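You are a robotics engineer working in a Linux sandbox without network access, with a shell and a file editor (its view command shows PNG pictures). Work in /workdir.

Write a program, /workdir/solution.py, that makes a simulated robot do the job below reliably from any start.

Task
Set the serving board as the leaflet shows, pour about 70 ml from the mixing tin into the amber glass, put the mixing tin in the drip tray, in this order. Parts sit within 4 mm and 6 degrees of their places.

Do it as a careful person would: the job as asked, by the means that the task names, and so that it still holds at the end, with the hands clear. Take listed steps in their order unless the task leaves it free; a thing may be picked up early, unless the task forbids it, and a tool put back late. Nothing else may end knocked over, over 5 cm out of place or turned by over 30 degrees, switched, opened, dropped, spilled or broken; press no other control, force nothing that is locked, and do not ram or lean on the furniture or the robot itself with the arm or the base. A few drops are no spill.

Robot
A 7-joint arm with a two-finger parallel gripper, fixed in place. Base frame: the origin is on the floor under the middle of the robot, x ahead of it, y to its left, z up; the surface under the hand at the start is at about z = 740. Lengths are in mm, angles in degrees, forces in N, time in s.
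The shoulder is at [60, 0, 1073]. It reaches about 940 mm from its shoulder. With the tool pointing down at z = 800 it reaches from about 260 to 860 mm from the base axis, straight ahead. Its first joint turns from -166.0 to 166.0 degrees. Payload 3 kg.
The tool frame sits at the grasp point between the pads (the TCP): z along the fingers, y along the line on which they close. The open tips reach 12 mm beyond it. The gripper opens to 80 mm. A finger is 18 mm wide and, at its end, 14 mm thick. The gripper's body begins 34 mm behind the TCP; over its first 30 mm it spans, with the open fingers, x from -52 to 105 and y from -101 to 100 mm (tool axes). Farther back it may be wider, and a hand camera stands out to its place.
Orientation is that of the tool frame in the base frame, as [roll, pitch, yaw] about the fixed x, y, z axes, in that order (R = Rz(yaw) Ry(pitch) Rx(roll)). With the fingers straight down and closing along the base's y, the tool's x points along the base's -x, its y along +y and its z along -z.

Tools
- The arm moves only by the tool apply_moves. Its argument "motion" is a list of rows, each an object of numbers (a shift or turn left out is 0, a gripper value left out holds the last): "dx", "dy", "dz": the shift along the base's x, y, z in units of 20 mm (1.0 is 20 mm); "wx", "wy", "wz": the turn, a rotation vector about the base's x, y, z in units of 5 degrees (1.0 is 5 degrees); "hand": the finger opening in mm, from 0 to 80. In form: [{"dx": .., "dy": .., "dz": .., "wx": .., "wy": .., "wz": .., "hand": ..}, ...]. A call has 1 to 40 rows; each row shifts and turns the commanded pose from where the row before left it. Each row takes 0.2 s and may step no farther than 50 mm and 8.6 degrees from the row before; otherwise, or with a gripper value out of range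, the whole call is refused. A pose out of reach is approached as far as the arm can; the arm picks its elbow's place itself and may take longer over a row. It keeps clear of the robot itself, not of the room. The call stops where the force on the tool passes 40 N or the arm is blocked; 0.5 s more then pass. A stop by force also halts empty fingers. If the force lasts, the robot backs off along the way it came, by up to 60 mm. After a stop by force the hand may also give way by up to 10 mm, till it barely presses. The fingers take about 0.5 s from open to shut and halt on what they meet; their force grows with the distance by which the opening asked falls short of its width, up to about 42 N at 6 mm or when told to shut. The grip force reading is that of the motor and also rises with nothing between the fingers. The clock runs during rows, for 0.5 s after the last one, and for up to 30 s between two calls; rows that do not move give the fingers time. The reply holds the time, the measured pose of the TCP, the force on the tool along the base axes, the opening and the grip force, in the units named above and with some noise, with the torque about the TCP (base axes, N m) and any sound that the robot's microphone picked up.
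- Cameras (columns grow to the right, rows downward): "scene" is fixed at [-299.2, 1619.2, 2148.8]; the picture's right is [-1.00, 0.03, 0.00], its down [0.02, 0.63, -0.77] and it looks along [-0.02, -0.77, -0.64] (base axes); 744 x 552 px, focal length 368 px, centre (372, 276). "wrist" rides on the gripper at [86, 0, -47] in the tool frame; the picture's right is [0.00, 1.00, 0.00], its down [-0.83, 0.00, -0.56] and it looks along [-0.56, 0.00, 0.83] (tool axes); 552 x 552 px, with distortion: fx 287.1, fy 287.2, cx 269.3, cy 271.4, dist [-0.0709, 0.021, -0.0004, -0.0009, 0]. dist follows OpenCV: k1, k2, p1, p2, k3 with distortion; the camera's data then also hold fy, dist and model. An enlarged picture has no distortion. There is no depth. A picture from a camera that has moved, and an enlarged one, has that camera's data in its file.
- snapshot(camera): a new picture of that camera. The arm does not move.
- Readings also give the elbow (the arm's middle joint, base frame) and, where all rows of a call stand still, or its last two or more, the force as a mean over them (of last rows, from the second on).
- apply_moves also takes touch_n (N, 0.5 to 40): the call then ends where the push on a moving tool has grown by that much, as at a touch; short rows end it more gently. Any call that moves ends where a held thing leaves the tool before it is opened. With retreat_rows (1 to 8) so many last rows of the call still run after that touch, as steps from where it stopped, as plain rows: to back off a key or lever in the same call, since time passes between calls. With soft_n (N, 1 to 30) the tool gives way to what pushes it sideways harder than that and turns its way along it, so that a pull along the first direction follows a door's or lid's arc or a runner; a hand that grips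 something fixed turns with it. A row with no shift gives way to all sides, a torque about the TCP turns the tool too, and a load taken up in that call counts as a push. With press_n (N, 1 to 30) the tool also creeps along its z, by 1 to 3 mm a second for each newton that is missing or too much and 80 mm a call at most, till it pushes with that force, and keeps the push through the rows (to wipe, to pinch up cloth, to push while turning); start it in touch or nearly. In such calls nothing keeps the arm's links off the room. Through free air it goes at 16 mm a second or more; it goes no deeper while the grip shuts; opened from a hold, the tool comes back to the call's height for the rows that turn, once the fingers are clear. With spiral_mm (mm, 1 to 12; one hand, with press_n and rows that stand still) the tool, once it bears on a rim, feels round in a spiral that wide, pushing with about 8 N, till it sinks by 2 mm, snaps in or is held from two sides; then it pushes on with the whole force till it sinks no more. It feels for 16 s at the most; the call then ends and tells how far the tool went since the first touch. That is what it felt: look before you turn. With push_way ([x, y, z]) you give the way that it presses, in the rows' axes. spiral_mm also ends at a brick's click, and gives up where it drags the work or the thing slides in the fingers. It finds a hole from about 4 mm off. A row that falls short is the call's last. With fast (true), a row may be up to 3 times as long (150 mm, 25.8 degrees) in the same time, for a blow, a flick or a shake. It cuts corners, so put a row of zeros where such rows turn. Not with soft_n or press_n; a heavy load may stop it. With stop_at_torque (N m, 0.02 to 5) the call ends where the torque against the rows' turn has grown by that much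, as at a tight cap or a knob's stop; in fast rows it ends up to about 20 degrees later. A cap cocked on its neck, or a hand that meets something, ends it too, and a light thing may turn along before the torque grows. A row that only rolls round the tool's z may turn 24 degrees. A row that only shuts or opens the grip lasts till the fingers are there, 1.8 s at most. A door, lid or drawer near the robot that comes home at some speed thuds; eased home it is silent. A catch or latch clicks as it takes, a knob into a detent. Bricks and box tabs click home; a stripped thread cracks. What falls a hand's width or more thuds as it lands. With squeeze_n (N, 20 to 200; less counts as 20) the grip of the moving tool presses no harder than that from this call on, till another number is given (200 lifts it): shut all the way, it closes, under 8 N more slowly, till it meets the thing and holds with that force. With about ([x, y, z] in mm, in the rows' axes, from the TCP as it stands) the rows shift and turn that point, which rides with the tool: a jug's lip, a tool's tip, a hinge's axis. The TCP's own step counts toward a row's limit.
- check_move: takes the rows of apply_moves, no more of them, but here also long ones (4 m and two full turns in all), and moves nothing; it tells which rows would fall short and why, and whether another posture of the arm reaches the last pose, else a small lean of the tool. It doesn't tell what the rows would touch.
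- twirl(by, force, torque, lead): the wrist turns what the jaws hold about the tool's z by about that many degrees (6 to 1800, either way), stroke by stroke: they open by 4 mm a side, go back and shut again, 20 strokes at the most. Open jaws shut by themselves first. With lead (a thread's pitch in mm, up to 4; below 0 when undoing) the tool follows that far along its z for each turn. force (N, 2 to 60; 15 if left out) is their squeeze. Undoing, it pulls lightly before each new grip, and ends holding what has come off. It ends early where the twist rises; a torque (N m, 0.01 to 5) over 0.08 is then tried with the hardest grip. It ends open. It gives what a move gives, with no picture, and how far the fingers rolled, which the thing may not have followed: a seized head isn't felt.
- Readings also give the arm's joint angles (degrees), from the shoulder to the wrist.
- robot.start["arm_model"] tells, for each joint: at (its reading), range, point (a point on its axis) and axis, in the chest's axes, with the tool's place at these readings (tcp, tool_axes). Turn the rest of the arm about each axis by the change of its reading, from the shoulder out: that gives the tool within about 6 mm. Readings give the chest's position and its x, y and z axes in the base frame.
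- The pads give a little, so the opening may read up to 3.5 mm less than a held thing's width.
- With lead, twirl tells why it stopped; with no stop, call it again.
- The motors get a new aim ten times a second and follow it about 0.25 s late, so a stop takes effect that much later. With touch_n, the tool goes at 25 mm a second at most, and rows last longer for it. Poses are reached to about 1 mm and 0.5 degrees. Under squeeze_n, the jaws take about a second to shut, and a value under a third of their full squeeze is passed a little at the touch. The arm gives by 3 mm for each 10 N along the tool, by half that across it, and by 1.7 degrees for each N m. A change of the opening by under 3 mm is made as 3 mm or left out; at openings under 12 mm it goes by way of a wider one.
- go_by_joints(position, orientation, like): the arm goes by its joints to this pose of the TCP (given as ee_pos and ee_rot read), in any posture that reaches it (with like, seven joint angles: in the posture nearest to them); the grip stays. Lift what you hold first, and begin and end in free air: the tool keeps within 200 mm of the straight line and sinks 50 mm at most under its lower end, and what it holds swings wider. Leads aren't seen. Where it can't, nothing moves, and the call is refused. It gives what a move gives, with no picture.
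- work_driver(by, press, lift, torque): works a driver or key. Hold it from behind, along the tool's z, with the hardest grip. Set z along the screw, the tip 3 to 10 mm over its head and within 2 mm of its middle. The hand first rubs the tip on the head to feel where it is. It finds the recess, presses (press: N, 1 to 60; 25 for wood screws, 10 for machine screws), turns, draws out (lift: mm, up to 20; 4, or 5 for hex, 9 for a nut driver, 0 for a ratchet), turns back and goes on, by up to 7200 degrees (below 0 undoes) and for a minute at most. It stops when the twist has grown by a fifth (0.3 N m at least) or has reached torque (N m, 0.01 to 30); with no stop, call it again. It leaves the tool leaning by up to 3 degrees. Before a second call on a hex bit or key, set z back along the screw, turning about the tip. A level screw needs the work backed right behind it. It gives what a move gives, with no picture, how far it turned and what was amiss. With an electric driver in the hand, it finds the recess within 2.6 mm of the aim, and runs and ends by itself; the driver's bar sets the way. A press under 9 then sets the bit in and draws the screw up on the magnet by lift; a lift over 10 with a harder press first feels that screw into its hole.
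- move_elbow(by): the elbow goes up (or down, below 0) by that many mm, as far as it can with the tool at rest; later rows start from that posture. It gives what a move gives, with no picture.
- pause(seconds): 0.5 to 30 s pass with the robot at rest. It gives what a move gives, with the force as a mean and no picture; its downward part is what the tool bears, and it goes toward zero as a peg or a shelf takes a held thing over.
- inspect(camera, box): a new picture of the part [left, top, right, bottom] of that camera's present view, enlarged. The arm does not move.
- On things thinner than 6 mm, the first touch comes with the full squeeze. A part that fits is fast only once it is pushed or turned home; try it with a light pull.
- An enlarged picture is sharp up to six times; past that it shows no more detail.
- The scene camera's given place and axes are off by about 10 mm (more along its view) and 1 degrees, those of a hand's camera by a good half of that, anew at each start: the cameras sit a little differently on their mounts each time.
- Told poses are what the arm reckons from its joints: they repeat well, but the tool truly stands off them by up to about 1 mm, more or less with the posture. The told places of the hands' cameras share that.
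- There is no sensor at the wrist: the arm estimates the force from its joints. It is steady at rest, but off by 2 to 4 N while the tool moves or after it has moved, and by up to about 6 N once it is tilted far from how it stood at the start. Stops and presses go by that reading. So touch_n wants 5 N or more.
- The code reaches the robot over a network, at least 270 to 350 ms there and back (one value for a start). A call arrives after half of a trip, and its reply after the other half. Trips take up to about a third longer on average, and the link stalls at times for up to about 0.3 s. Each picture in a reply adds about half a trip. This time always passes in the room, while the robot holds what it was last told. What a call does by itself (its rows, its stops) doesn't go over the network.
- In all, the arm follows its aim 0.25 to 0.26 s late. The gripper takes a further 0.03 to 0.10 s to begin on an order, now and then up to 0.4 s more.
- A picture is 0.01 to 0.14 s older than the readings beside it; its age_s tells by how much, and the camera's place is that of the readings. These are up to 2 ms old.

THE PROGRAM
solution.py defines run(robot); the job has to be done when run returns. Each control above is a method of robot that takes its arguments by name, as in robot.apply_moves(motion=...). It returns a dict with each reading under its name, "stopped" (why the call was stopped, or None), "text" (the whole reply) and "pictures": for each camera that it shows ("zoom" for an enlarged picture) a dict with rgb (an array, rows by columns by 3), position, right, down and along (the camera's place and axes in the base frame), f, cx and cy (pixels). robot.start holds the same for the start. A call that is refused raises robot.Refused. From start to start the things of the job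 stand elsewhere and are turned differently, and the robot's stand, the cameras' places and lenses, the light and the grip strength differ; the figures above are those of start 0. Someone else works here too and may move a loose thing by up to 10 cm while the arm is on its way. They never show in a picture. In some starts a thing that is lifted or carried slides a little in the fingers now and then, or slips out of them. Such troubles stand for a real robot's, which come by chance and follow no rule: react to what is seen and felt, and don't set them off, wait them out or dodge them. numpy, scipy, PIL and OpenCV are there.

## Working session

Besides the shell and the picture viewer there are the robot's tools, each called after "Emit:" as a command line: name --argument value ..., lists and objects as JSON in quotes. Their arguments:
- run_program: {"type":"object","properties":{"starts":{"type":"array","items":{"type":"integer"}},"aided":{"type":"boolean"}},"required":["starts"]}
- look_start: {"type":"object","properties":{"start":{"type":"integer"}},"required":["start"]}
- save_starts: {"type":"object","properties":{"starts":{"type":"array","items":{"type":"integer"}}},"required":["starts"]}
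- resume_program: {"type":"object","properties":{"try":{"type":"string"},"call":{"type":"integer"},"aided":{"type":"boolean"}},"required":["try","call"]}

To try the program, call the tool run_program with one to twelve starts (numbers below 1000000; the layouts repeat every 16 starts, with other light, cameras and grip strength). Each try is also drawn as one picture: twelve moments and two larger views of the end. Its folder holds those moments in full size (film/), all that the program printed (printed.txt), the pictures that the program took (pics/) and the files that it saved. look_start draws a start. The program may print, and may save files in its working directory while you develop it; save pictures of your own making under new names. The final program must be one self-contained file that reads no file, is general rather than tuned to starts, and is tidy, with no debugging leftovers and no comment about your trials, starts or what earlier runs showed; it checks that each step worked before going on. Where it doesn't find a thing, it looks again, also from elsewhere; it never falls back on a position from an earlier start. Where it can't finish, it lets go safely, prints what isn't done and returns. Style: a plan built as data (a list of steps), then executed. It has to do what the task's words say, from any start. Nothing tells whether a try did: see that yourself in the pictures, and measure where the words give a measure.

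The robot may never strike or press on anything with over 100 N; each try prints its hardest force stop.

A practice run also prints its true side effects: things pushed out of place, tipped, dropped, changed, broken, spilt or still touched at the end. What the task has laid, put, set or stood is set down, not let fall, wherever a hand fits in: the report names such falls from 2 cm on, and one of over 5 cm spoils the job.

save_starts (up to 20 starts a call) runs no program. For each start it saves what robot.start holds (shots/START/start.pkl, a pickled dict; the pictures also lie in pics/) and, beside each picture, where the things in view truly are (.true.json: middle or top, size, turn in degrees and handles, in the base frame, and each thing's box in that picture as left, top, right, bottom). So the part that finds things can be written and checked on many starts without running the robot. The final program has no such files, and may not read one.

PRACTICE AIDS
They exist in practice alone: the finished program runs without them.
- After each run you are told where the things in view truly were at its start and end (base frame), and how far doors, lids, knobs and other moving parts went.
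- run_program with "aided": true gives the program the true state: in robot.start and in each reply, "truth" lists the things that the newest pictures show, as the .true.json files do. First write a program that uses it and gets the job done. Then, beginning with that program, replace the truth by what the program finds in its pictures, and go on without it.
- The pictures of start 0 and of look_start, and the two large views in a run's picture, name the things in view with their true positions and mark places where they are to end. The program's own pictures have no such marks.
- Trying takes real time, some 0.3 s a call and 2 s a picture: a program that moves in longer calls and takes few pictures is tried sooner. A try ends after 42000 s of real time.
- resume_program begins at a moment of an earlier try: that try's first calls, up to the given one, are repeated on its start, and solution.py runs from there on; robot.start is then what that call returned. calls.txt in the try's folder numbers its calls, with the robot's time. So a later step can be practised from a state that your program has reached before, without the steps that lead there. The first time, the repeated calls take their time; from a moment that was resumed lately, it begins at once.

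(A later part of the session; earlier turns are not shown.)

```bash
cd /workdir; wc -l src/*.py dev/*.py; cat src/10_base.py src/20_arm.py
```

```text
    93 src/10_base.py
   222 src/20_arm.py
    92 src/30_room.py
   127 src/40_view.py
   221 src/50_find.py
    39 src/55_liquid.py
   237 src/60_scene.py
   390 src/70_skills.py
    75 src/80_plan.py
    60 dev/cal0.py
    36 dev/cal1.py
     8 dev/cams.py
    34 dev/carve_test.py
    10 dev/cat.py
    49 dev/collect.py
    10 dev/data.py
    27 dev/find2.py
    34 dev/find3.py
    22 dev/find_test.py
    13 dev/hand.py
    69 dev/hooks.py
    25 dev/lib.py
    46 dev/meas.py
    28 dev/meas2.py
    97 dev/mech.py
    77 dev/mech2.py
    25 dev/mech3.py
    21 dev/mont.py
    18 dev/pics.py
    31 dev/plan_test.py
    10 dev/show.py
    13 dev/t1.py
     9 dev/truth.py
  2268 total
"""Sets the serving board, pours a measure from the mixing tin and puts the tin in the drip tray.

Lengths are in mm, angles in degrees and volumes in ml, all in the robot's base frame.
"""
import copy
import itertools
from dataclasses import dataclass, replace

import cv2
import numpy as np
from scipy.ndimage import gaussian_filter1d
from scipy.optimize import brentq, least_squares
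from scipy.spatial.transform import Rotation

# ---------------------------------------------------------------------------------------------
# The parts
# ---------------------------------------------------------------------------------------------

TABLE = 740.0
BOARD_SIZE, BOARD_HEIGHT, RECESS_DEPTH = (260.0, 105.0), 24.0, 12.0
RECESSES = {"end recess": ((-80.0, 10.0), 29.8),
            "middle recess": ((20.0, 10.0), 29.8),
            "small recess": ((93.0, 10.0), 22.9)}
LABEL_AT, LABEL_SIZE = (20.0, -37.5), (40.0, 14.0)
ICE_TRAY_SIZE, ICE_TRAY_HEIGHT = (125.0, 185.0), 9.0
DRIP_TRAY_SIZE, DRIP_TRAY_HEIGHT = (110.0, 110.0), 12.0
TRAY_FLOOR = 4.0
ICE, ICE_ROUNDING = 29.0, 2.5
# Round things are given by their radii and heights.
GLASS, GLASS_BORE, GLASS_HEIGHT, GLASS_FLOOR = 29.0, 26.5, 140.0, 12.0
TIN, TIN_FOOT, TIN_HEIGHT = 28.0, 24.0, 125.0
TIN_BORE, TIN_FOOT_BORE, TIN_DEPTH = 26.9, 22.9, 123.0
LIME, LIME_HEIGHT = 26.0, 23.0
STRAINER, STRAINER_HEIGHT, STRAINER_BAND = 29.1, 45.0, 14.5
REST, REST_BORE, REST_HEIGHT = 30.7, 26.0, 38.7

UP = np.array([0.0, 0.0, 1.0])


class Trouble(Exception):
    """A step cannot be carried on as planned."""


class Missing(Trouble):
    """A thing is not where it was thought to be."""


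def level(azimuth):
    """Level unit vectors toward the given azimuths."""
    a = np.radians(azimuth)
    return np.stack([np.cos(a), np.sin(a), np.zeros_like(a)], -1)


def azimuth_of(vector):
    vector = np.asarray(vector)
    return np.degrees(np.arctan2(vector[..., 1], vector[..., 0]))


def wrap(angle, period=360.0):
    return (angle + period / 2) % period - period / 2


def apart(a, b):
    """Level distance between two points."""
    return float(np.hypot(a[0] - b[0], a[1] - b[1]))


def at_height(point, z):
    return np.array([point[0], point[1], z], float)


def turned(yaw, tilt):
    """The axes of things that are turned by `yaw` and tilted that way by `tilt`."""
    yaw, tilt = np.broadcast_arrays(np.asarray(yaw, float), np.radians(tilt))
    ahead, cos, sin = level(yaw), np.cos(tilt)[..., None], np.sin(tilt)[..., None]
    return np.stack([ahead * cos - UP * sin, level(yaw + 90), ahead * sin + UP * cos], -2)


@dataclass
class Thing:
    """Where a thing is: the middle of its top face or rim, its turn and its tilt."""
    top: np.ndarray
    yaw: float = 0.0
    tilt: float = 0.0
    score: float = 0.0

    @property
    def row(self):
        return np.r_[self.top, self.yaw, self.tilt]

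    def points(self, offsets):
        """Points given in the thing's own axes."""
        return self.top + np.asarray(offsets, float) @ turned(self.yaw, self.tilt)
# ---------------------------------------------------------------------------------------------
# The arm
# ---------------------------------------------------------------------------------------------

TIP, PAD_HALF_WIDTH = 12.0, 9.0
TRAVEL_HEIGHT = 1050.0
CAMERA_AT = np.array([85.7, 0.0, -46.6])
CAMERA_LEAN = 34.2
MAST, MAST_BERTH = np.array([-150.0, 180.0]), 150.0


def tool_axes(heading, lean, roll=0.0):
    """Tool frames. From pointing down with the camera toward `heading`, the tool leans that way
    by `lean`, and then rolls about the heading."""
    angles = np.stack(np.broadcast_arrays(heading, roll, np.negative(lean)), -1)
    turns = Rotation.from_euler("ZXY", angles.reshape(-1, 3), degrees=True).as_matrix()
    return turns.reshape(angles.shape + (3,)) * [1, -1, -1]


@dataclass
class Pose:
    point: np.ndarray
    heading: float
    lean: float
    roll: float = 0.0

    @property
    def axes(self):
        return tool_axes(self.heading, self.lean, self.roll)

    def shifted(self, by):
        return replace(self, point=self.point + by)

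    def raised_to(self, z):
        return replace(self, point=at_height(self.point, z))


def columns_of(poses):
    return map(np.array, zip(*((p.point, p.heading, p.lean, p.roll) for p in poses)))


class Linkage:
    """The arm's joints, to tell beforehand how easily poses are reached."""

    def __init__(self, start):
        model = start["arm_model"]
        chest, turn = np.array(start["chest position"]), np.array(start["chest axes"])
        self.zero, self.range = np.array(model["at"]), np.array(model["range"])
        self.points = chest + np.array(model["point"]) @ turn
        self.axes = np.array(model["axis"]) @ turn
        self.axes /= np.linalg.norm(self.axes, axis=1, keepdims=True)
        self.tcp = chest + np.array(model["tcp"]) @ turn
        self.tool = (np.array(model["tool_axes"]) @ turn).T
        self.shoulder = self.points[0]

    def bearing(self, point):
        return azimuth_of(point - self.shoulder)

    def unwound(self, point, heading):
        """The heading as a number on the stretch that the last joint can turn through."""
        middle = self.bearing(point) + 180 - self.range[6].mean()
        return middle + wrap(heading - middle)

    def forward(self, angles):
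        turn, shift = np.tile(np.eye(3), (len(angles), 1, 1)), np.zeros((len(angles), 3))
        points, axes = [], []
        for point, axis, change in zip(self.points, self.axes, np.radians(angles - self.zero).T):
            points.append(turn @ point + shift)
            axes.append(turn @ axis)
            turn = turn @ Rotation.from_rotvec(change[:, None] * axis).as_matrix()
            shift = points[-1] - turn @ point
        return turn @ self.tcp + shift, turn @ self.tool, np.stack(points, 1), np.stack(axes, 1)

    def at_reach(self, points, reach):
        """The points, brought to the given level distance from the shoulder."""
        outward = (points - self.shoulder) * [1, 1, 0]
        return points - outward + reach * level(azimuth_of(outward))

    def solve(self, points, headings, leans, rolls=0.0):
        """For each pose: the degrees left before a stop or a stretch, and points of the forearm."""
        bearing, near = self.bearing(points), self.at_reach(points, 550.0)
        angles = np.tile([0.0, 15.0, 0.0, 105.0, 0.0, 60.0, 0.0], (len(points), 1))
        angles[:, 0], angles[:, 6] = bearing, bearing + 180 - self.unwound(points, headings)
        for count in range(-2, 20):
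            first, second = np.clip([count / 8, count / 6 - 1], 0, 1)
            goal = tool_axes(headings, first * leans, second * rolls)
            tcp, tool, joints, axes = self.forward(angles)
            twist = Rotation.from_matrix(goal @ tool.transpose(0, 2, 1)).as_rotvec()
            error = np.hstack([near + second * (points - near) - tcp, 300 * twist])
            jacobian = np.concatenate([np.cross(axes, tcp[:, None] - joints), 300 * axes], 2)
            jacobian[:, 2] *= 0.3
            normal = jacobian.transpose(0, 2, 1) @ jacobian + 400 * np.eye(6)
            step = np.degrees(jacobian @ np.linalg.solve(normal, error[..., None]))[..., 0]
            step[:, 2] *= 0.3
            angles += step / np.maximum(1, abs(step).max(1, keepdims=True) / 25)
            angles[:, 3] = np.maximum(angles[:, 3], 33)
        shares = np.linspace(0, 1, 7)[:, None]
        forearm = joints[:, 4, None] + shares * (joints[:, 3] - joints[:, 4])[:, None]
        from_mast = np.linalg.norm(forearm[..., :2] - MAST, axis=2).min(1) - MAST_BERTH
        to_stops = np.minimum(angles - self.range[:, 0], self.range[:, 1] - angles).min(1)
        ease = np.min([to_stops, angles[:, 3] - 36, angles[:, 5], from_mast / 2], 0)
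        return np.where(np.linalg.norm(error, axis=1) < 3, ease, -90), forearm

    def ease(self, poses):
        """The least ease of reach among the poses."""
        return self.solve(*columns_of(poses))[0].min()


class Arm:
    """Moves the tool along straight, eased lines and keeps the latest readings."""

    def __init__(self, robot):
        self.robot, self.linkage, self.reading = robot, Linkage(robot.start), robot.start
        self.aim = self.measured()

    def measured(self):
        turn = Rotation.from_euler("xyz", self.reading["ee_rot"], degrees=True)
        return np.array(self.reading["ee_pos"], float), turn.as_matrix()

    def as_pose(self, point, axes):
        heading, roll, lean = Rotation.from_matrix(axes * [1, -1, -1]).as_euler("ZXY", True)
        return Pose(point, heading, -lean, roll)

    @property
    def pose(self):
        return self.as_pose(*self.aim)

    @property
    def point(self):
        return self.measured()[0]

    @property
    def opening(self):
        return self.reading["opening"]

    def line(self, start, goal, speed, spin):
        turn = self.linkage.unwound(goal.point, goal.heading)
        turn -= self.linkage.unwound(start.point, start.heading)
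        way, tip, roll = goal.point - start.point, goal.lean - start.lean, goal.roll - start.roll
        seconds = max(np.linalg.norm(way) / speed, np.linalg.norm([turn, tip, roll]) / spin)
        count = max(1, int(np.ceil(seconds * 5 * np.pi / 2)))
        shares = (1 - np.cos(np.pi * np.arange(1, count + 1) / count)) / 2
        return [Pose(start.point + s * way, start.heading + s * turn, start.lean + s * tip,
                     start.roll + s * roll) for s in shares]

    def follow(self, poses, **options):
        """Runs through the poses, one row each. Returns why it stopped early, or None."""
        for first in range(0, len(poses), 40):
            rows, (point, axes) = [], self.aim
            for pose in poses[first:first + 40]:
                turn = Rotation.from_matrix(pose.axes @ axes.T).as_rotvec(degrees=True)
                values = np.r_[(pose.point - point) / 20, turn / 5].tolist()
                rows.append(dict(zip(("dx", "dy", "dz", "wx", "wy", "wz"), values)))
                point, axes = pose.point, pose.axes
            self.reading = self.robot.apply_moves(motion=rows, **options)
            self.aim = point, axes
            if self.reading["stopped"] or np.linalg.norm(self.point - point) > 5:
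                self.aim = self.measured()
                return self.reading["stopped"] or "the arm fell short"
        return None

    def path(self, stops, speed, spin):
        return [pose for leg in zip(stops, stops[1:]) for pose in self.line(*leg, speed, spin)]

    def move(self, *goals, speed=230.0, spin=40.0):
        """Moves through free air, by way of each of the goals."""
        stopped = self.follow(self.path([self.pose, *goals], speed, spin))
        if stopped:
            raise Trouble(f"a move ended early ({stopped})")

    def route(self, start, goal):
        """Stops for going up, across and down to the goal, so that the hand turns where it has
        room to. Gives the ease of reach along them too."""
        start, end = (p.raised_to(max(TRAVEL_HEIGHT, p.point[2])) for p in (start, goal))
        wanted = min(12.0, self.linkage.ease([start, end]) - 3)
        routes = [[]]
        for reach in (600.0, 520.0):
            first, last = (replace(p, point=self.linkage.at_reach(p.point, reach))
                           for p in (start, end))
            upright = [replace(p, lean=min(start.lean, goal.lean, key=abs)) for p in (first, last)]
            routes += [[first, last], [*upright, last], [first, *upright]]
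        eases = []
        for stops in routes:
            eases.append(self.linkage.ease(self.path([start, *stops, end], 400.0, 70.0)))
            if eases[-1] >= wanted:
                break
        return [start, *routes[int(np.argmax(eases))], end, goal], max(eases)

    def travel(self, goal, **pace):
        self.move(*self.route(self.pose, goal)[0], **pace)

    def settle(self, goal):
        """Takes out what the arm lags behind its aim."""
        self.move(goal)
        for _ in range(2):
            miss = goal.point - self.point
            if np.hypot(*miss[:2]) < 0.35:
                break
            self.follow([self.pose.shifted(miss)])

    def feel_to(self, goal, step=4.0):
        """Goes straight to the goal's point. Tells whether it touched something on the way."""
        here, way = self.pose, goal.point - self.pose.point
        shares = np.linspace(0, 1, 2 + int(np.linalg.norm(way) / step))[1:]
        return self.follow([here.shifted(s * way) for s in shares], touch_n=6.0) is not None

    def feel_down(self, z, step=4.0):
        return self.feel_to(self.pose.raised_to(z), step)

    def press_down(self, force, spiral, seconds=1.0):
        rows = [{"dz": 0.0}] * int(seconds * 5)
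        self.reading = self.robot.apply_moves(motion=rows, press_n=force, spiral_mm=spiral,
                                              push_way=[0.0, 0.0, -1.0])
        self.aim = self.measured()

    def grip(self, opening, **options):
        self.reading = self.robot.apply_moves(motion=[{"hand": float(opening)}], **options)

    def wait(self, seconds):
        self.reading = self.robot.pause(seconds=seconds)
```

```bash
cd /workdir; cat src/30_room.py src/40_view.py src/50_find.py src/55_liquid.py
```

```text
# ---------------------------------------------------------------------------------------------
# Room for the hand
# ---------------------------------------------------------------------------------------------

def box_skin(xs, ys, zs, pitch=14.0):
    """Points over the surface of a box."""
    ticks = [np.linspace(a, b, int(np.ceil((b - a) / pitch)) + 1) for a, b in (xs, ys, zs)]
    grid = np.stack(np.meshgrid(*ticks), -1).reshape(-1, 3)
    return grid[((grid == grid.min(0)) | (grid == grid.max(0))).any(1)]


HAND_SKIN = np.vstack([box_skin((-22, 22), (-103, 103), (-60, -34)),
                       box_skin((-27, 27), (-104, 104), (-111, -70), 28.0),
                       box_skin((-53, -30), (-17, 17), (-84, -47)),
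                       box_skin((79, 108), (-14, 14), (-85, -52)),
                       box_skin((30, 79), (-6, 6), (-98, -72), 26.0),
                       box_skin((-38, 38), (-90, -44), (-150, -113), 26.0)])


def finger_skin(opening):
    half = opening / 2
    one = np.vstack([box_skin((-9, 9), (half, half + 15), (-6, TIP), 9.0),
                     box_skin((-11, 11), (half + 10, half + 27), (-34, -18))])
    return np.vstack([one, one * [1, -1, 1]])


def hand_bodies(opening):
    """The parts of the hand that its camera sees, as convex bodies."""
    half = opening / 2
    pad = box_skin((-10, 10), (half - 1, half + 16), (-7, TIP + 1))
    link = np.vstack([box_skin((-10, 10), (half + 6, half + 18), (-8, 4)),
                      box_skin((-12, 12), (half + 14, half + 34), (-36, -30))])
    root = box_skin((-12, 12), (half + 2, half + 30), (-36, -26))
    fingers = [part * [1, side, 1] for part in (pad, link, root) for side in (1, -1)]
    return fingers + [box_skin((-22, 22), (-104, 104), (-60, -33), 60.0)]


class HeightMap:
    """How high the table is built over, on a level grid."""
    CELL, HALF = 2.0, 620.0

    def __init__(self, middle):
        self.corner, self.size = np.array(middle[:2]) - self.HALF, int(2 * self.HALF / self.CELL)
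        self.heights = np.zeros((self.size, self.size), np.float32)

    def cells(self, points):
        cells = np.rint((np.asarray(points)[..., :2] - self.corner) / self.CELL)
        return np.clip(cells, 0, self.size - 1).astype(np.int32)

    def points(self):
        x, y = np.meshgrid(*(start + self.CELL * np.arange(self.size) for start in self.corner))
        return np.stack([x, y, np.full_like(x, TABLE)], -1)

    def covered(self, outline):
        mask = np.zeros(self.heights.shape, np.uint8)
        return cv2.fillConvexPoly(mask, cv2.convexHull(self.cells(outline)), 1) > 0

    def distance_to(self, mask):
        return cv2.distanceTransform((~mask).astype(np.uint8), cv2.DIST_L2, 5) * self.CELL

    def build(self, mask, z):
        self.heights = np.where(mask, np.maximum(self.heights, z), self.heights)

    def clearance(self, points):
        """The distance from each point to the nearest thing on the table."""
        cells = self.cells(points)
        index, nearest = cells[..., 1] * self.size + cells[..., 0], np.float32(200.0 ** 2)
        z = points[..., 2].astype(np.float32)
        for top in np.unique(self.heights)[1:]:
            beside = self.distance_to(self.heights >= top).ravel()
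            nearest = np.minimum(nearest, beside[index] ** 2 + np.maximum(z - top, 0) ** 2)
        return np.sqrt(nearest)


def rate_poses(linkage, room, poses, opening, load=np.zeros((0, 3))):
    """Rates poses that are come to from above, by free room and by ease of reach.

    The rating is below zero where a pose is unfit. `load` holds points of a thing in the hand.
    """
    points, *angles = columns_of(poses)
    ease, forearm = linkage.solve(points, *angles)
    lifted = np.c_[points[:, :2], np.maximum(points[:, 2], TRAVEL_HEIGHT)]
    ease = np.minimum(ease, linkage.solve(lifted, *angles[:2])[0])
    axes = tool_axes(*angles).transpose(0, 2, 1)
    skin = points[:, None] + np.vstack([HAND_SKIN, load, finger_skin(opening)]) @ axes
    wrist = points[:, None] + np.outer([-140, -180, -220, -260], UP) @ axes
    radii = np.r_[np.zeros(skin.shape[1]), np.full(4, 50.0), np.full(7, 80.0)]
    free = (room.clearance(np.concatenate([skin, wrist, forearm], 1)) - radii).min(1)
    free = np.minimum(free, skin[:, :len(HAND_SKIN), 2].min(1) - TABLE - DRIP_TRAY_HEIGHT)
    rating = np.minimum(free - 2, 1.5 * (ease - 2))
    return np.minimum(rating, 14) + 0.15 * np.clip(rating - 14, 0, 40)


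# ---------------------------------------------------------------------------------------------
# Pictures
# ---------------------------------------------------------------------------------------------

class View:
    """A picture from the hand's camera, freed of distortion.

    `hiding` holds the corners of convex bodies that ride with the hand and block the view.
    """

    def __init__(self, picture, hiding, mount):
        told = np.array([[picture["f"], 0, picture["cx"] - 0.5],
                         [0, picture.get("fy", picture["f"]), picture["cy"] - 0.5], [0, 0, 1]])
        self.f, self.centre, self.rgb = float(picture["f"]), told[:2, 2], picture["rgb"]
        if "dist" in picture:
            ideal = told.copy()
            ideal[1, 1] = self.f
            maps = cv2.initUndistortRectifyMap(told, np.array(picture["dist"]), None, ideal,
                                               self.rgb.shape[1::-1], cv2.CV_32FC1)
            self.rgb = cv2.remap(self.rgb, *maps, cv2.INTER_CUBIC, None, cv2.BORDER_REPLICATE)
        axes = np.array([picture["right"], picture["down"], picture["along"]]).T
        self.told = np.array(picture["position"], float), Rotation.from_matrix(axes).as_matrix()
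        self.hiding, self.fields = hiding, {}
        self.logs = np.log(self.rgb.astype(np.float32) + 12)
        soft = cv2.GaussianBlur(self.logs, (0, 0), 1.0)
        self.hue = soft[..., :2] - soft[..., 1:]
        self.remount(mount)

    def placed(self, mount):
        """The camera's place and axes, if it sits off its told place by this shift and turn."""
        eye, axes = self.told
        return eye + axes @ mount[:3], axes @ Rotation.from_rotvec(mount[3:], True).as_matrix()

    def remount(self, mount):
        self.eye, self.axes = self.placed(mount)
        clear = np.zeros(self.rgb.shape[:2], np.uint8)
        clear[3:-3, 3:-3] = 1
        for corners in self.hiding:
            cv2.fillConvexPoly(clear, cv2.convexHull(self.pixels(corners).astype(np.int32)), 0)
        self.clear = cv2.erode(clear, np.ones((5, 5), np.uint8)).astype(np.float32)

    def local(self, points):
        return (points - self.eye).astype(np.float32) @ self.axes.astype(np.float32)

    def pixels(self, points):
        local = self.local(points)
        return local[..., :2] * (self.f / np.maximum(local[..., 2:], 5)) + self.centre

    def rays(self, pixels):
        return np.c_[(pixels - self.centre) / self.f, np.ones(len(pixels))]

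    @staticmethod
    def sample(layer, pixels):
        """What a layer of the picture holds at these pixels, and zero outside it."""
        flat = pixels.reshape(-1, 2).astype(np.float32)
        rows = np.resize(flat, (len(flat) // 1024 + 1, 1024, 2))
        values = cv2.remap(layer, rows, None, cv2.INTER_LINEAR).reshape(-1, *layer.shape[2:])
        return values[:len(flat)].reshape(pixels.shape[:-1] + layer.shape[2:])

    def edges(self, blur):
        """How plainly an edge runs through each pixel, as a vector at twice its normal's angle."""
        blur = max(0.8, 2 ** (round(2 * np.log2(blur)) / 2))
        if blur not in self.fields:
            soft = cv2.GaussianBlur(self.logs, (0, 0), max(0.6, 0.4 * blur))
            gy, gx = np.gradient(soft, axis=(0, 1))
            tensor = np.stack([gx * gx - gy * gy, 2 * gx * gy, gx * gx + gy * gy], -1).sum(2)
            tensor = cv2.GaussianBlur(tensor, (0, 0), 0.8 * blur)
            energy = tensor[..., 2]
            usual = 2 * np.percentile(energy, 25) + 0.2 * cv2.GaussianBlur(energy, (0, 0), 2 * blur)
            self.fields[blur] = tensor[..., :2] / (0.8 * energy + usual + 1e-7)[..., None]
        return self.fields[blur]

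    def edge_along(self, points, tangents, blur):
        """How well edges run along the tangents, within `blur` mm, and whether the points show."""
        local, way = self.local(points), tangents @ self.axes.astype(np.float32)
        blur = blur * self.f / np.linalg.norm(local[len(local) // 2, 0])
        slope = local[..., :2] / np.maximum(local[..., 2:], 5)
        pixels, way = slope * self.f + self.centre, way[..., :2] - slope * way[..., 2:]
        field = self.sample(self.edges(blur), pixels)
        dx, dy = way[..., 0], way[..., 1]
        along = (field[..., 0] * (dy * dy - dx * dx) - field[..., 1] * 2 * dx * dy)
        return along / (dx * dx + dy * dy + 1e-9), self.sample(self.clear, pixels)

    def like(self, points, hue):
        """How like the given hue the picture is at the points, and whether they show."""
        if hue not in self.fields:
            middle, spread = np.array(hue, np.float32).reshape(2, 2)
            like = 1 / (1 + (((self.hue - middle) / spread) ** 2).sum(2) ** 2)
            burnt_out = (self.rgb[..., 1] > 248) & (middle[1] > 0.3)
            self.fields[hue] = np.maximum(like, np.float32(0.7) * burnt_out)
        pixels = self.pixels(points)
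        return self.sample(self.fields[hue], pixels), self.sample(self.clear, pixels)


def fit_mount(views):
    """How the camera sits off its told place, from the marks that the views have in common."""
    sift, marks = cv2.SIFT_create(2000, contrastThreshold=0.02, enable_precise_upscale=True), []
    for view in views:
        grey = cv2.cvtColor(view.rgb, cv2.COLOR_RGB2GRAY)
        spots, looks = sift.detectAndCompute(grey, view.clear.astype(np.uint8))
        if len(spots) > 20:
            marks.append((view, view.rays(np.array([spot.pt for spot in spots])), looks))
    pairs = []
    for (one, rays, looks), (other, other_rays, other_looks) in itertools.combinations(marks, 2):
        same = np.array([(best.queryIdx, best.trainIdx)
                         for best, rival in cv2.BFMatcher().knnMatch(looks, other_looks, k=2)
                         if best.distance < 0.75 * rival.distance])
        if len(same) >= 10:
            pairs.append((one, other, rays[same[:, 0]], other_rays[same[:, 1]]))
    if len(pairs) < 4:
        raise Trouble("the pictures have too little in common to set the camera by")

    def misses(mount):
        result = []
        for one, other, rays, other_rays in pairs:
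            (eye, axes), (other_eye, other_axes) = one.placed(mount), other.placed(mount)
            lines = np.cross(other_eye - eye, other_rays @ other_axes.T) @ axes
            other_lines = np.cross(other_eye - eye, rays @ axes.T) @ other_axes
            slope = np.linalg.norm(np.c_[lines[:, :2], other_lines[:, :2]], axis=1)
            result.append(one.f * (lines * rays).sum(1) / slope)
        return np.concatenate(result)

    mount = np.zeros(6)
    for scale in (4.0, 1.5, 0.5):
        mount = least_squares(misses, mount, loss="cauchy", f_scale=scale).x
    return mount

# ---------------------------------------------------------------------------------------------
# Finding things
# ---------------------------------------------------------------------------------------------

def circle(radius, z=0.0, count=24, weight=1.0, at=(0.0, 0.0)):
    """A line of a thing: rows of a point, the tangent there, and the weight it has."""
    around = (np.arange(count) + 0.618 * radius) * 360.0 / count
    return np.c_[radius * level(around) + [*at, z], level(around + 90), np.full(count, weight)]


def rectangle(size, z=0.0, count=6, weight=1.0, at=(0.0, 0.0), share=0.8):
    sides, along = [], share * np.linspace(-1, 1, count)[:, None]
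    for azimuth in (0.0, 90.0, 180.0, 270.0):
        points = (level(azimuth) + along * level(azimuth + 90)) * [*size, 0] / 2 + [*at, z]
        sides.append(np.c_[points, np.tile([*level(azimuth + 90), weight], (count, 1))])
    return np.vstack(sides)


def cube_edges(side, middle):
    around = np.vstack([rectangle((side, side), z, 3, share=0.7) for z in (-side / 2, side / 2)])
    edges = np.vstack([around, around[around[:, 3] ** 2 > 0.5][:, [2, 1, 0, 5, 4, 3, 6]]])
    return edges + [0, 0, middle, 0, 0, 0, 0]


def patch(inner, outer, z=0.0):
    """Spots where a thing shows its hue, and spots around it where it does not."""
    return np.vstack([circle(inner / 2, z, 4), circle(inner, z, 6), circle(outer, z, 8, -0.5)])


def prism(*lines):
    return np.vstack(lines)[:, :3]


def block(size, height):
    return prism(*(rectangle(size, z, 2, share=1) for z in (0, -height)))


def weighed(views, poses, marks, read):
    """The weighted mean of what `read` finds at the marks, for each of a thing's poses.

    A pose is a row of x, y, z, yaw and tilt. Marks that do not show count a little against it.
    """
    result, weights = [], marks[:, 6].astype(np.float32)
    whole = np.maximum(weights, 0)
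    for part in np.array_split(poses, len(poses) * len(marks) // 200000 + 1):
        axes = turned(part[:, 3], part[:, 4]).astype(np.float32)
        points = part[:, None, :3].astype(np.float32) + marks[:, :3].astype(np.float32) @ axes
        tangents = marks[:, 3:6].astype(np.float32) @ axes
        found, shown = 0, 0
        for view in views:
            values, clear = read(view, points, tangents)
            found, shown = found + (values * clear) @ weights, shown + clear @ whole
        result.append(found / (0.8 * shown + 0.2 * len(views) * whole.sum()))
    return np.concatenate(result)


@dataclass
class Kind:
    """What a kind of thing looks like, in its own axes from the middle of its top.

    `body` holds points of its hull. `period` is the turn after which it looks the same again,
    `toppled` the height of its top and its tilt when it lies on its side, and `sure` the score
    that it has at least in a close look.
    """
    height: float
    body: np.ndarray
    lines: tuple
    spots: np.ndarray
    hue: tuple
    period: float = 0.0
    toppled: tuple = ()
    sure: float = 0.8
    shortlist = 1500

    def middle(self, thing):
        return thing.points([0.0, 0.0, -self.height / 2])

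    @property
    def radius(self):
        return np.linalg.norm(self.body[:, :2], axis=1).max()

    def edges_at(self, view, points, tangents, blur):
        return view.edge_along(points, tangents, blur)

    def line_score(self, views, poses, blur, rough=False):
        marks = self.lines[0][::2] if rough else np.vstack(self.lines)
        return weighed(views, poses, marks, lambda *where: self.edges_at(*where, blur))

    def hue_score(self, views, poses):
        return 0.4 * weighed(views, poses, self.spots, lambda view, at, _: view.like(at, self.hue))


class ClearCube(Kind):
    """A clear cube with rounded edges, known by its outline and by the calm around that."""
    shortlist = 20000

    def edges_at(self, view, points, tangents, blur):
        normals = np.cross(tangents, points - view.eye.astype(np.float32))
        normals /= np.linalg.norm(normals, axis=-1, keepdims=True)
        facing = (normals * (points - points.mean(-2, keepdims=True))).sum(-1)
        normals *= np.sign(facing)[..., None]
        on, clear = view.edge_along(points + ICE_ROUNDING * normals, tangents, blur)
        beyond = view.edge_along(points + (ICE_ROUNDING + 2.5 * blur) * normals, tangents, blur)[0]
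        return 1.5 * on - abs(beyond), clear * (abs(facing) > ICE / 2 - ICE_ROUNDING)


def glass(hue):
    return Kind(GLASS_HEIGHT, prism(circle(GLASS), circle(GLASS, -GLASS_HEIGHT)),
                (circle(GLASS), circle(GLASS_BORE)), patch(18, 75, -50), hue)


def tray(size, height, hue, period):
    lines = (rectangle(size, -1, 8), rectangle(np.subtract(size, 9), -3, 8, 0.3))
    spots = patch(0.4 * min(size), 0.75 * max(size))
    return Kind(height, block(size, height), lines, spots, hue, period)


# Hues are log(red / green) and log(green / blue), followed by the spread of each.
TABLE_HUE, GREY = (-0.13, 0.17, 0.08, 0.13), (0.0, 0.01, 0.08, 0.11)
HOLLOW = Kind(BOARD_HEIGHT, None, (circle(RECESSES["end recess"][1]),), patch(20, 90),
              (0.19, 0.16, 0.1, 0.12))
KINDS = {
    "board": Kind(BOARD_HEIGHT, block(BOARD_SIZE, BOARD_HEIGHT),
                  (np.vstack([circle(radius, at=at) for at, radius in RECESSES.values()]),
                   rectangle(BOARD_SIZE, count=8), rectangle(LABEL_SIZE, count=3, at=LABEL_AT)),
                  np.vstack([rectangle((26, 5), count=2, at=LABEL_AT),
                             rectangle((64, 26), count=2, weight=-0.5, at=LABEL_AT)]),
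                  (0.2, 0.7, 0.3, 0.4), 360.0),
    "drip tray": tray(DRIP_TRAY_SIZE, DRIP_TRAY_HEIGHT, (0.9, 0.06, 0.4, 0.25), 90.0),
    "ice tray": tray(ICE_TRAY_SIZE, ICE_TRAY_HEIGHT, GREY, 180.0),
    "amber glass": glass((0.33, 0.8, 0.25, 0.4)),
    "soda glass": glass((-0.07, 0.11, 0.1, 0.12)),
    "mixing tin": Kind(TIN_HEIGHT, prism(*(circle(TIN + s * (TIN_FOOT - TIN), -s * TIN_HEIGHT)
                                           for s in np.linspace(0, 1, 12))),
                       (circle(TIN), circle(TIN_BORE)), patch(18, 75, -10), (0.03, 0.1, 0.07, 0.2)),
    "lime": Kind(LIME_HEIGHT, prism(circle(LIME), circle(0.7 * LIME, -LIME_HEIGHT)),
                 (circle(LIME, count=36),), patch(19, 38), (-0.03, 0.45, 0.09, 0.25)),
    "strainer rest": Kind(REST_HEIGHT, prism(circle(REST), circle(REST + 3, -REST_HEIGHT)),
                          (circle(REST), circle(REST_BORE)), patch(14, 52, -6), GREY),
    "strainer": Kind(STRAINER_HEIGHT, prism(circle(STRAINER), circle(STRAINER, -STRAINER_BAND),
                                            circle(4.7, -STRAINER_HEIGHT)),
                     (circle(STRAINER), circle(26.2), circle(23.3, -3.0),
                      circle(STRAINER, -STRAINER_BAND, weight=0.4)),
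                     patch(14, 48, -6), GREY, toppled=(31.7, 51.5), sure=1.0),
    "ice block": ClearCube(ICE, block((ICE, ICE), ICE),
                           (cube_edges(ICE - 2 * ICE_ROUNDING, -ICE / 2),), patch(9, 50), GREY, 90.0),
}


def kind_of(name):
    return KINDS[name.rstrip(" 0123456789")]


def spread(poses, *offsets):
    """Each pose with every mix of the offsets to x, y, z, yaw and tilt."""
    mixes = np.stack(np.meshgrid(*offsets, indexing="ij"), -1).reshape(-1, 5)
    return (np.reshape(poses, (-1, 1, 5)) + mixes).reshape(-1, 5)


def distinct(poses, scores, count, gap):
    """The best poses that lie at least `gap` apart."""
    chosen, scores = [], scores.copy()
    while len(chosen) < count and len(scores) and scores.max() > -np.inf:
        chosen.append(poses[scores.argmax()])
        scores[np.hypot(*(poses[:, :2] - chosen[-1][:2]).T) < gap] = -np.inf
    return chosen


def refine(views, kind, pose, blurs=(2.0, 1.0), rise=False, turn=True):
    """Shifts and turns a pose till the thing's lines lie best on the pictures' edges."""
    lever = np.radians(np.linalg.norm(kind.lines[0][:, :2], axis=1).max())
    turns, tilts = bool(turn and (kind.period or pose[4])), bool(turn and pose[4])
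    free = np.array([1, 1, rise or tilts, turns / lever, tilts / lever])
    for blur in blurs:
        for step in (blur, blur / 2, blur / 4):
            for _ in range(4):
                near = spread(pose, *([0, -step * f, step * f] if f else [0] for f in free))
                scores = kind.line_score(views, near, blur)
                pose = near[scores.argmax()]
                if scores.argmax() == 0:
                    break
    score = scores.max() + kind.hue_score(views, pose[None])[0]
    return Thing(pose[:3], wrap(pose[3]), pose[4], float(score))


def candidates(views, kind, floor, count=5, blurs=(2.0, 1.0)):
    """The likeliest places of a thing that rests on one of the floor points, best first."""
    things = []
    for height, tilt in [(kind.height, 0.0), kind.toppled][:1 + bool(kind.toppled)]:
        poses = np.c_[floor + height * UP, np.zeros((len(floor), 2))]
        hues, period = kind.hue_score(views, poses), 360.0 if tilt else kind.period
        if period:
            keep = np.argsort(-hues)[:kind.shortlist]
            yaws = np.arange(0, period, 15.0 if tilt else 6.0)
            poses, hues = spread(poses[keep], 0, 0, 0, yaws, tilt), np.repeat(hues[keep], len(yaws))
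        scores = kind.line_score(views, poses, blurs[0], rough=True) + hues
        starts = distinct(poses, scores, count, 7 * blurs[0])
        things += [refine(views, kind, pose, blurs) for pose in starts]
    things.sort(key=lambda thing: -thing.score)
    return [thing for rank, thing in enumerate(things)
            if all(apart(thing.top, better.top) > 10 for better in things[:rank])]


def find_board(views, floor):
    """The board, by trying each round hollow as one of its large recesses."""
    kind, poses = KINDS["board"], []
    yaws = np.arange(0, 360, 2.0)
    for hollow in candidates(views, HOLLOW, floor, 8):
        for name in ("end recess", "middle recess"):
            tops = hollow.top - np.r_[RECESSES[name][0], 0] @ turned(yaws, 0.0)
            poses.append(np.c_[tops, yaws, 0 * yaws])
    poses = np.vstack(poses)
    scores = kind.line_score(views, poses, 2.0) + kind.hue_score(views, poses)
    return refine(views, kind, poses[scores.argmax()])


def table_points(middle, radius, pitch=3.0):
    ticks = np.arange(-radius, radius + pitch, pitch)
    offsets = np.stack(np.meshgrid(ticks, ticks, 0.0), -1).reshape(-1, 3)
    return at_height(middle, TABLE) + offsets[np.linalg.norm(offsets, axis=1) <= radius]


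# ---------------------------------------------------------------------------------------------
# The liquid in the tin
# ---------------------------------------------------------------------------------------------

def tin_bore(depth):
    return TIN_BORE + (TIN_FOOT_BORE - TIN_BORE) * depth / TIN_DEPTH


def volume_below(depth):
    top, foot = tin_bore(depth), TIN_FOOT_BORE
    return np.pi / 3 * (TIN_DEPTH - depth) * (top * top + top * foot + foot * foot) / 1000


def volume_kept(tilt):
    """What the tin can hold when it is tilted this far."""
    depths = np.linspace(0, TIN_DEPTH, 400)
    radii = tin_bore(depths)
    chord = np.clip((TIN_BORE - depths / np.tan(np.radians(tilt))) / radii, -1, 1)
    areas = radii ** 2 * (np.arccos(chord) - chord * np.sqrt(1 - chord ** 2))
    return areas.mean() * TIN_DEPTH / 1000


def tilt_keeping(volume):
    return brentq(lambda tilt: volume_kept(tilt) - np.clip(volume, 2.0, 225.0), 1.0, 90.0)


def volume_seen(view, tin):
    """What the upright tin holds, from where its far wall turns from grey to the liquid's yellow."""
    depths = np.arange(10.0, TIN_DEPTH, 0.1)[:, None, None]
    arc = level(azimuth_of(tin.top - view.eye) + np.arange(-70.0, 71.0, 2.0))
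    pixels = view.pixels(tin.top + tin_bore(depths) * arc - depths * UP)
    red, green, blue = np.moveaxis(view.sample(view.logs, pixels), -1, 0)
    rises = gaussian_filter1d((red + green) / 2 - blue, 10, axis=0, order=1) * 100
    rise = (rises * view.sample(view.clear, pixels)).mean(1)
    if rise.max() < 0.15:
        raise Trouble("the level in the tin cannot be seen")
    return volume_below(depths.flat[rise.argmax()])
```

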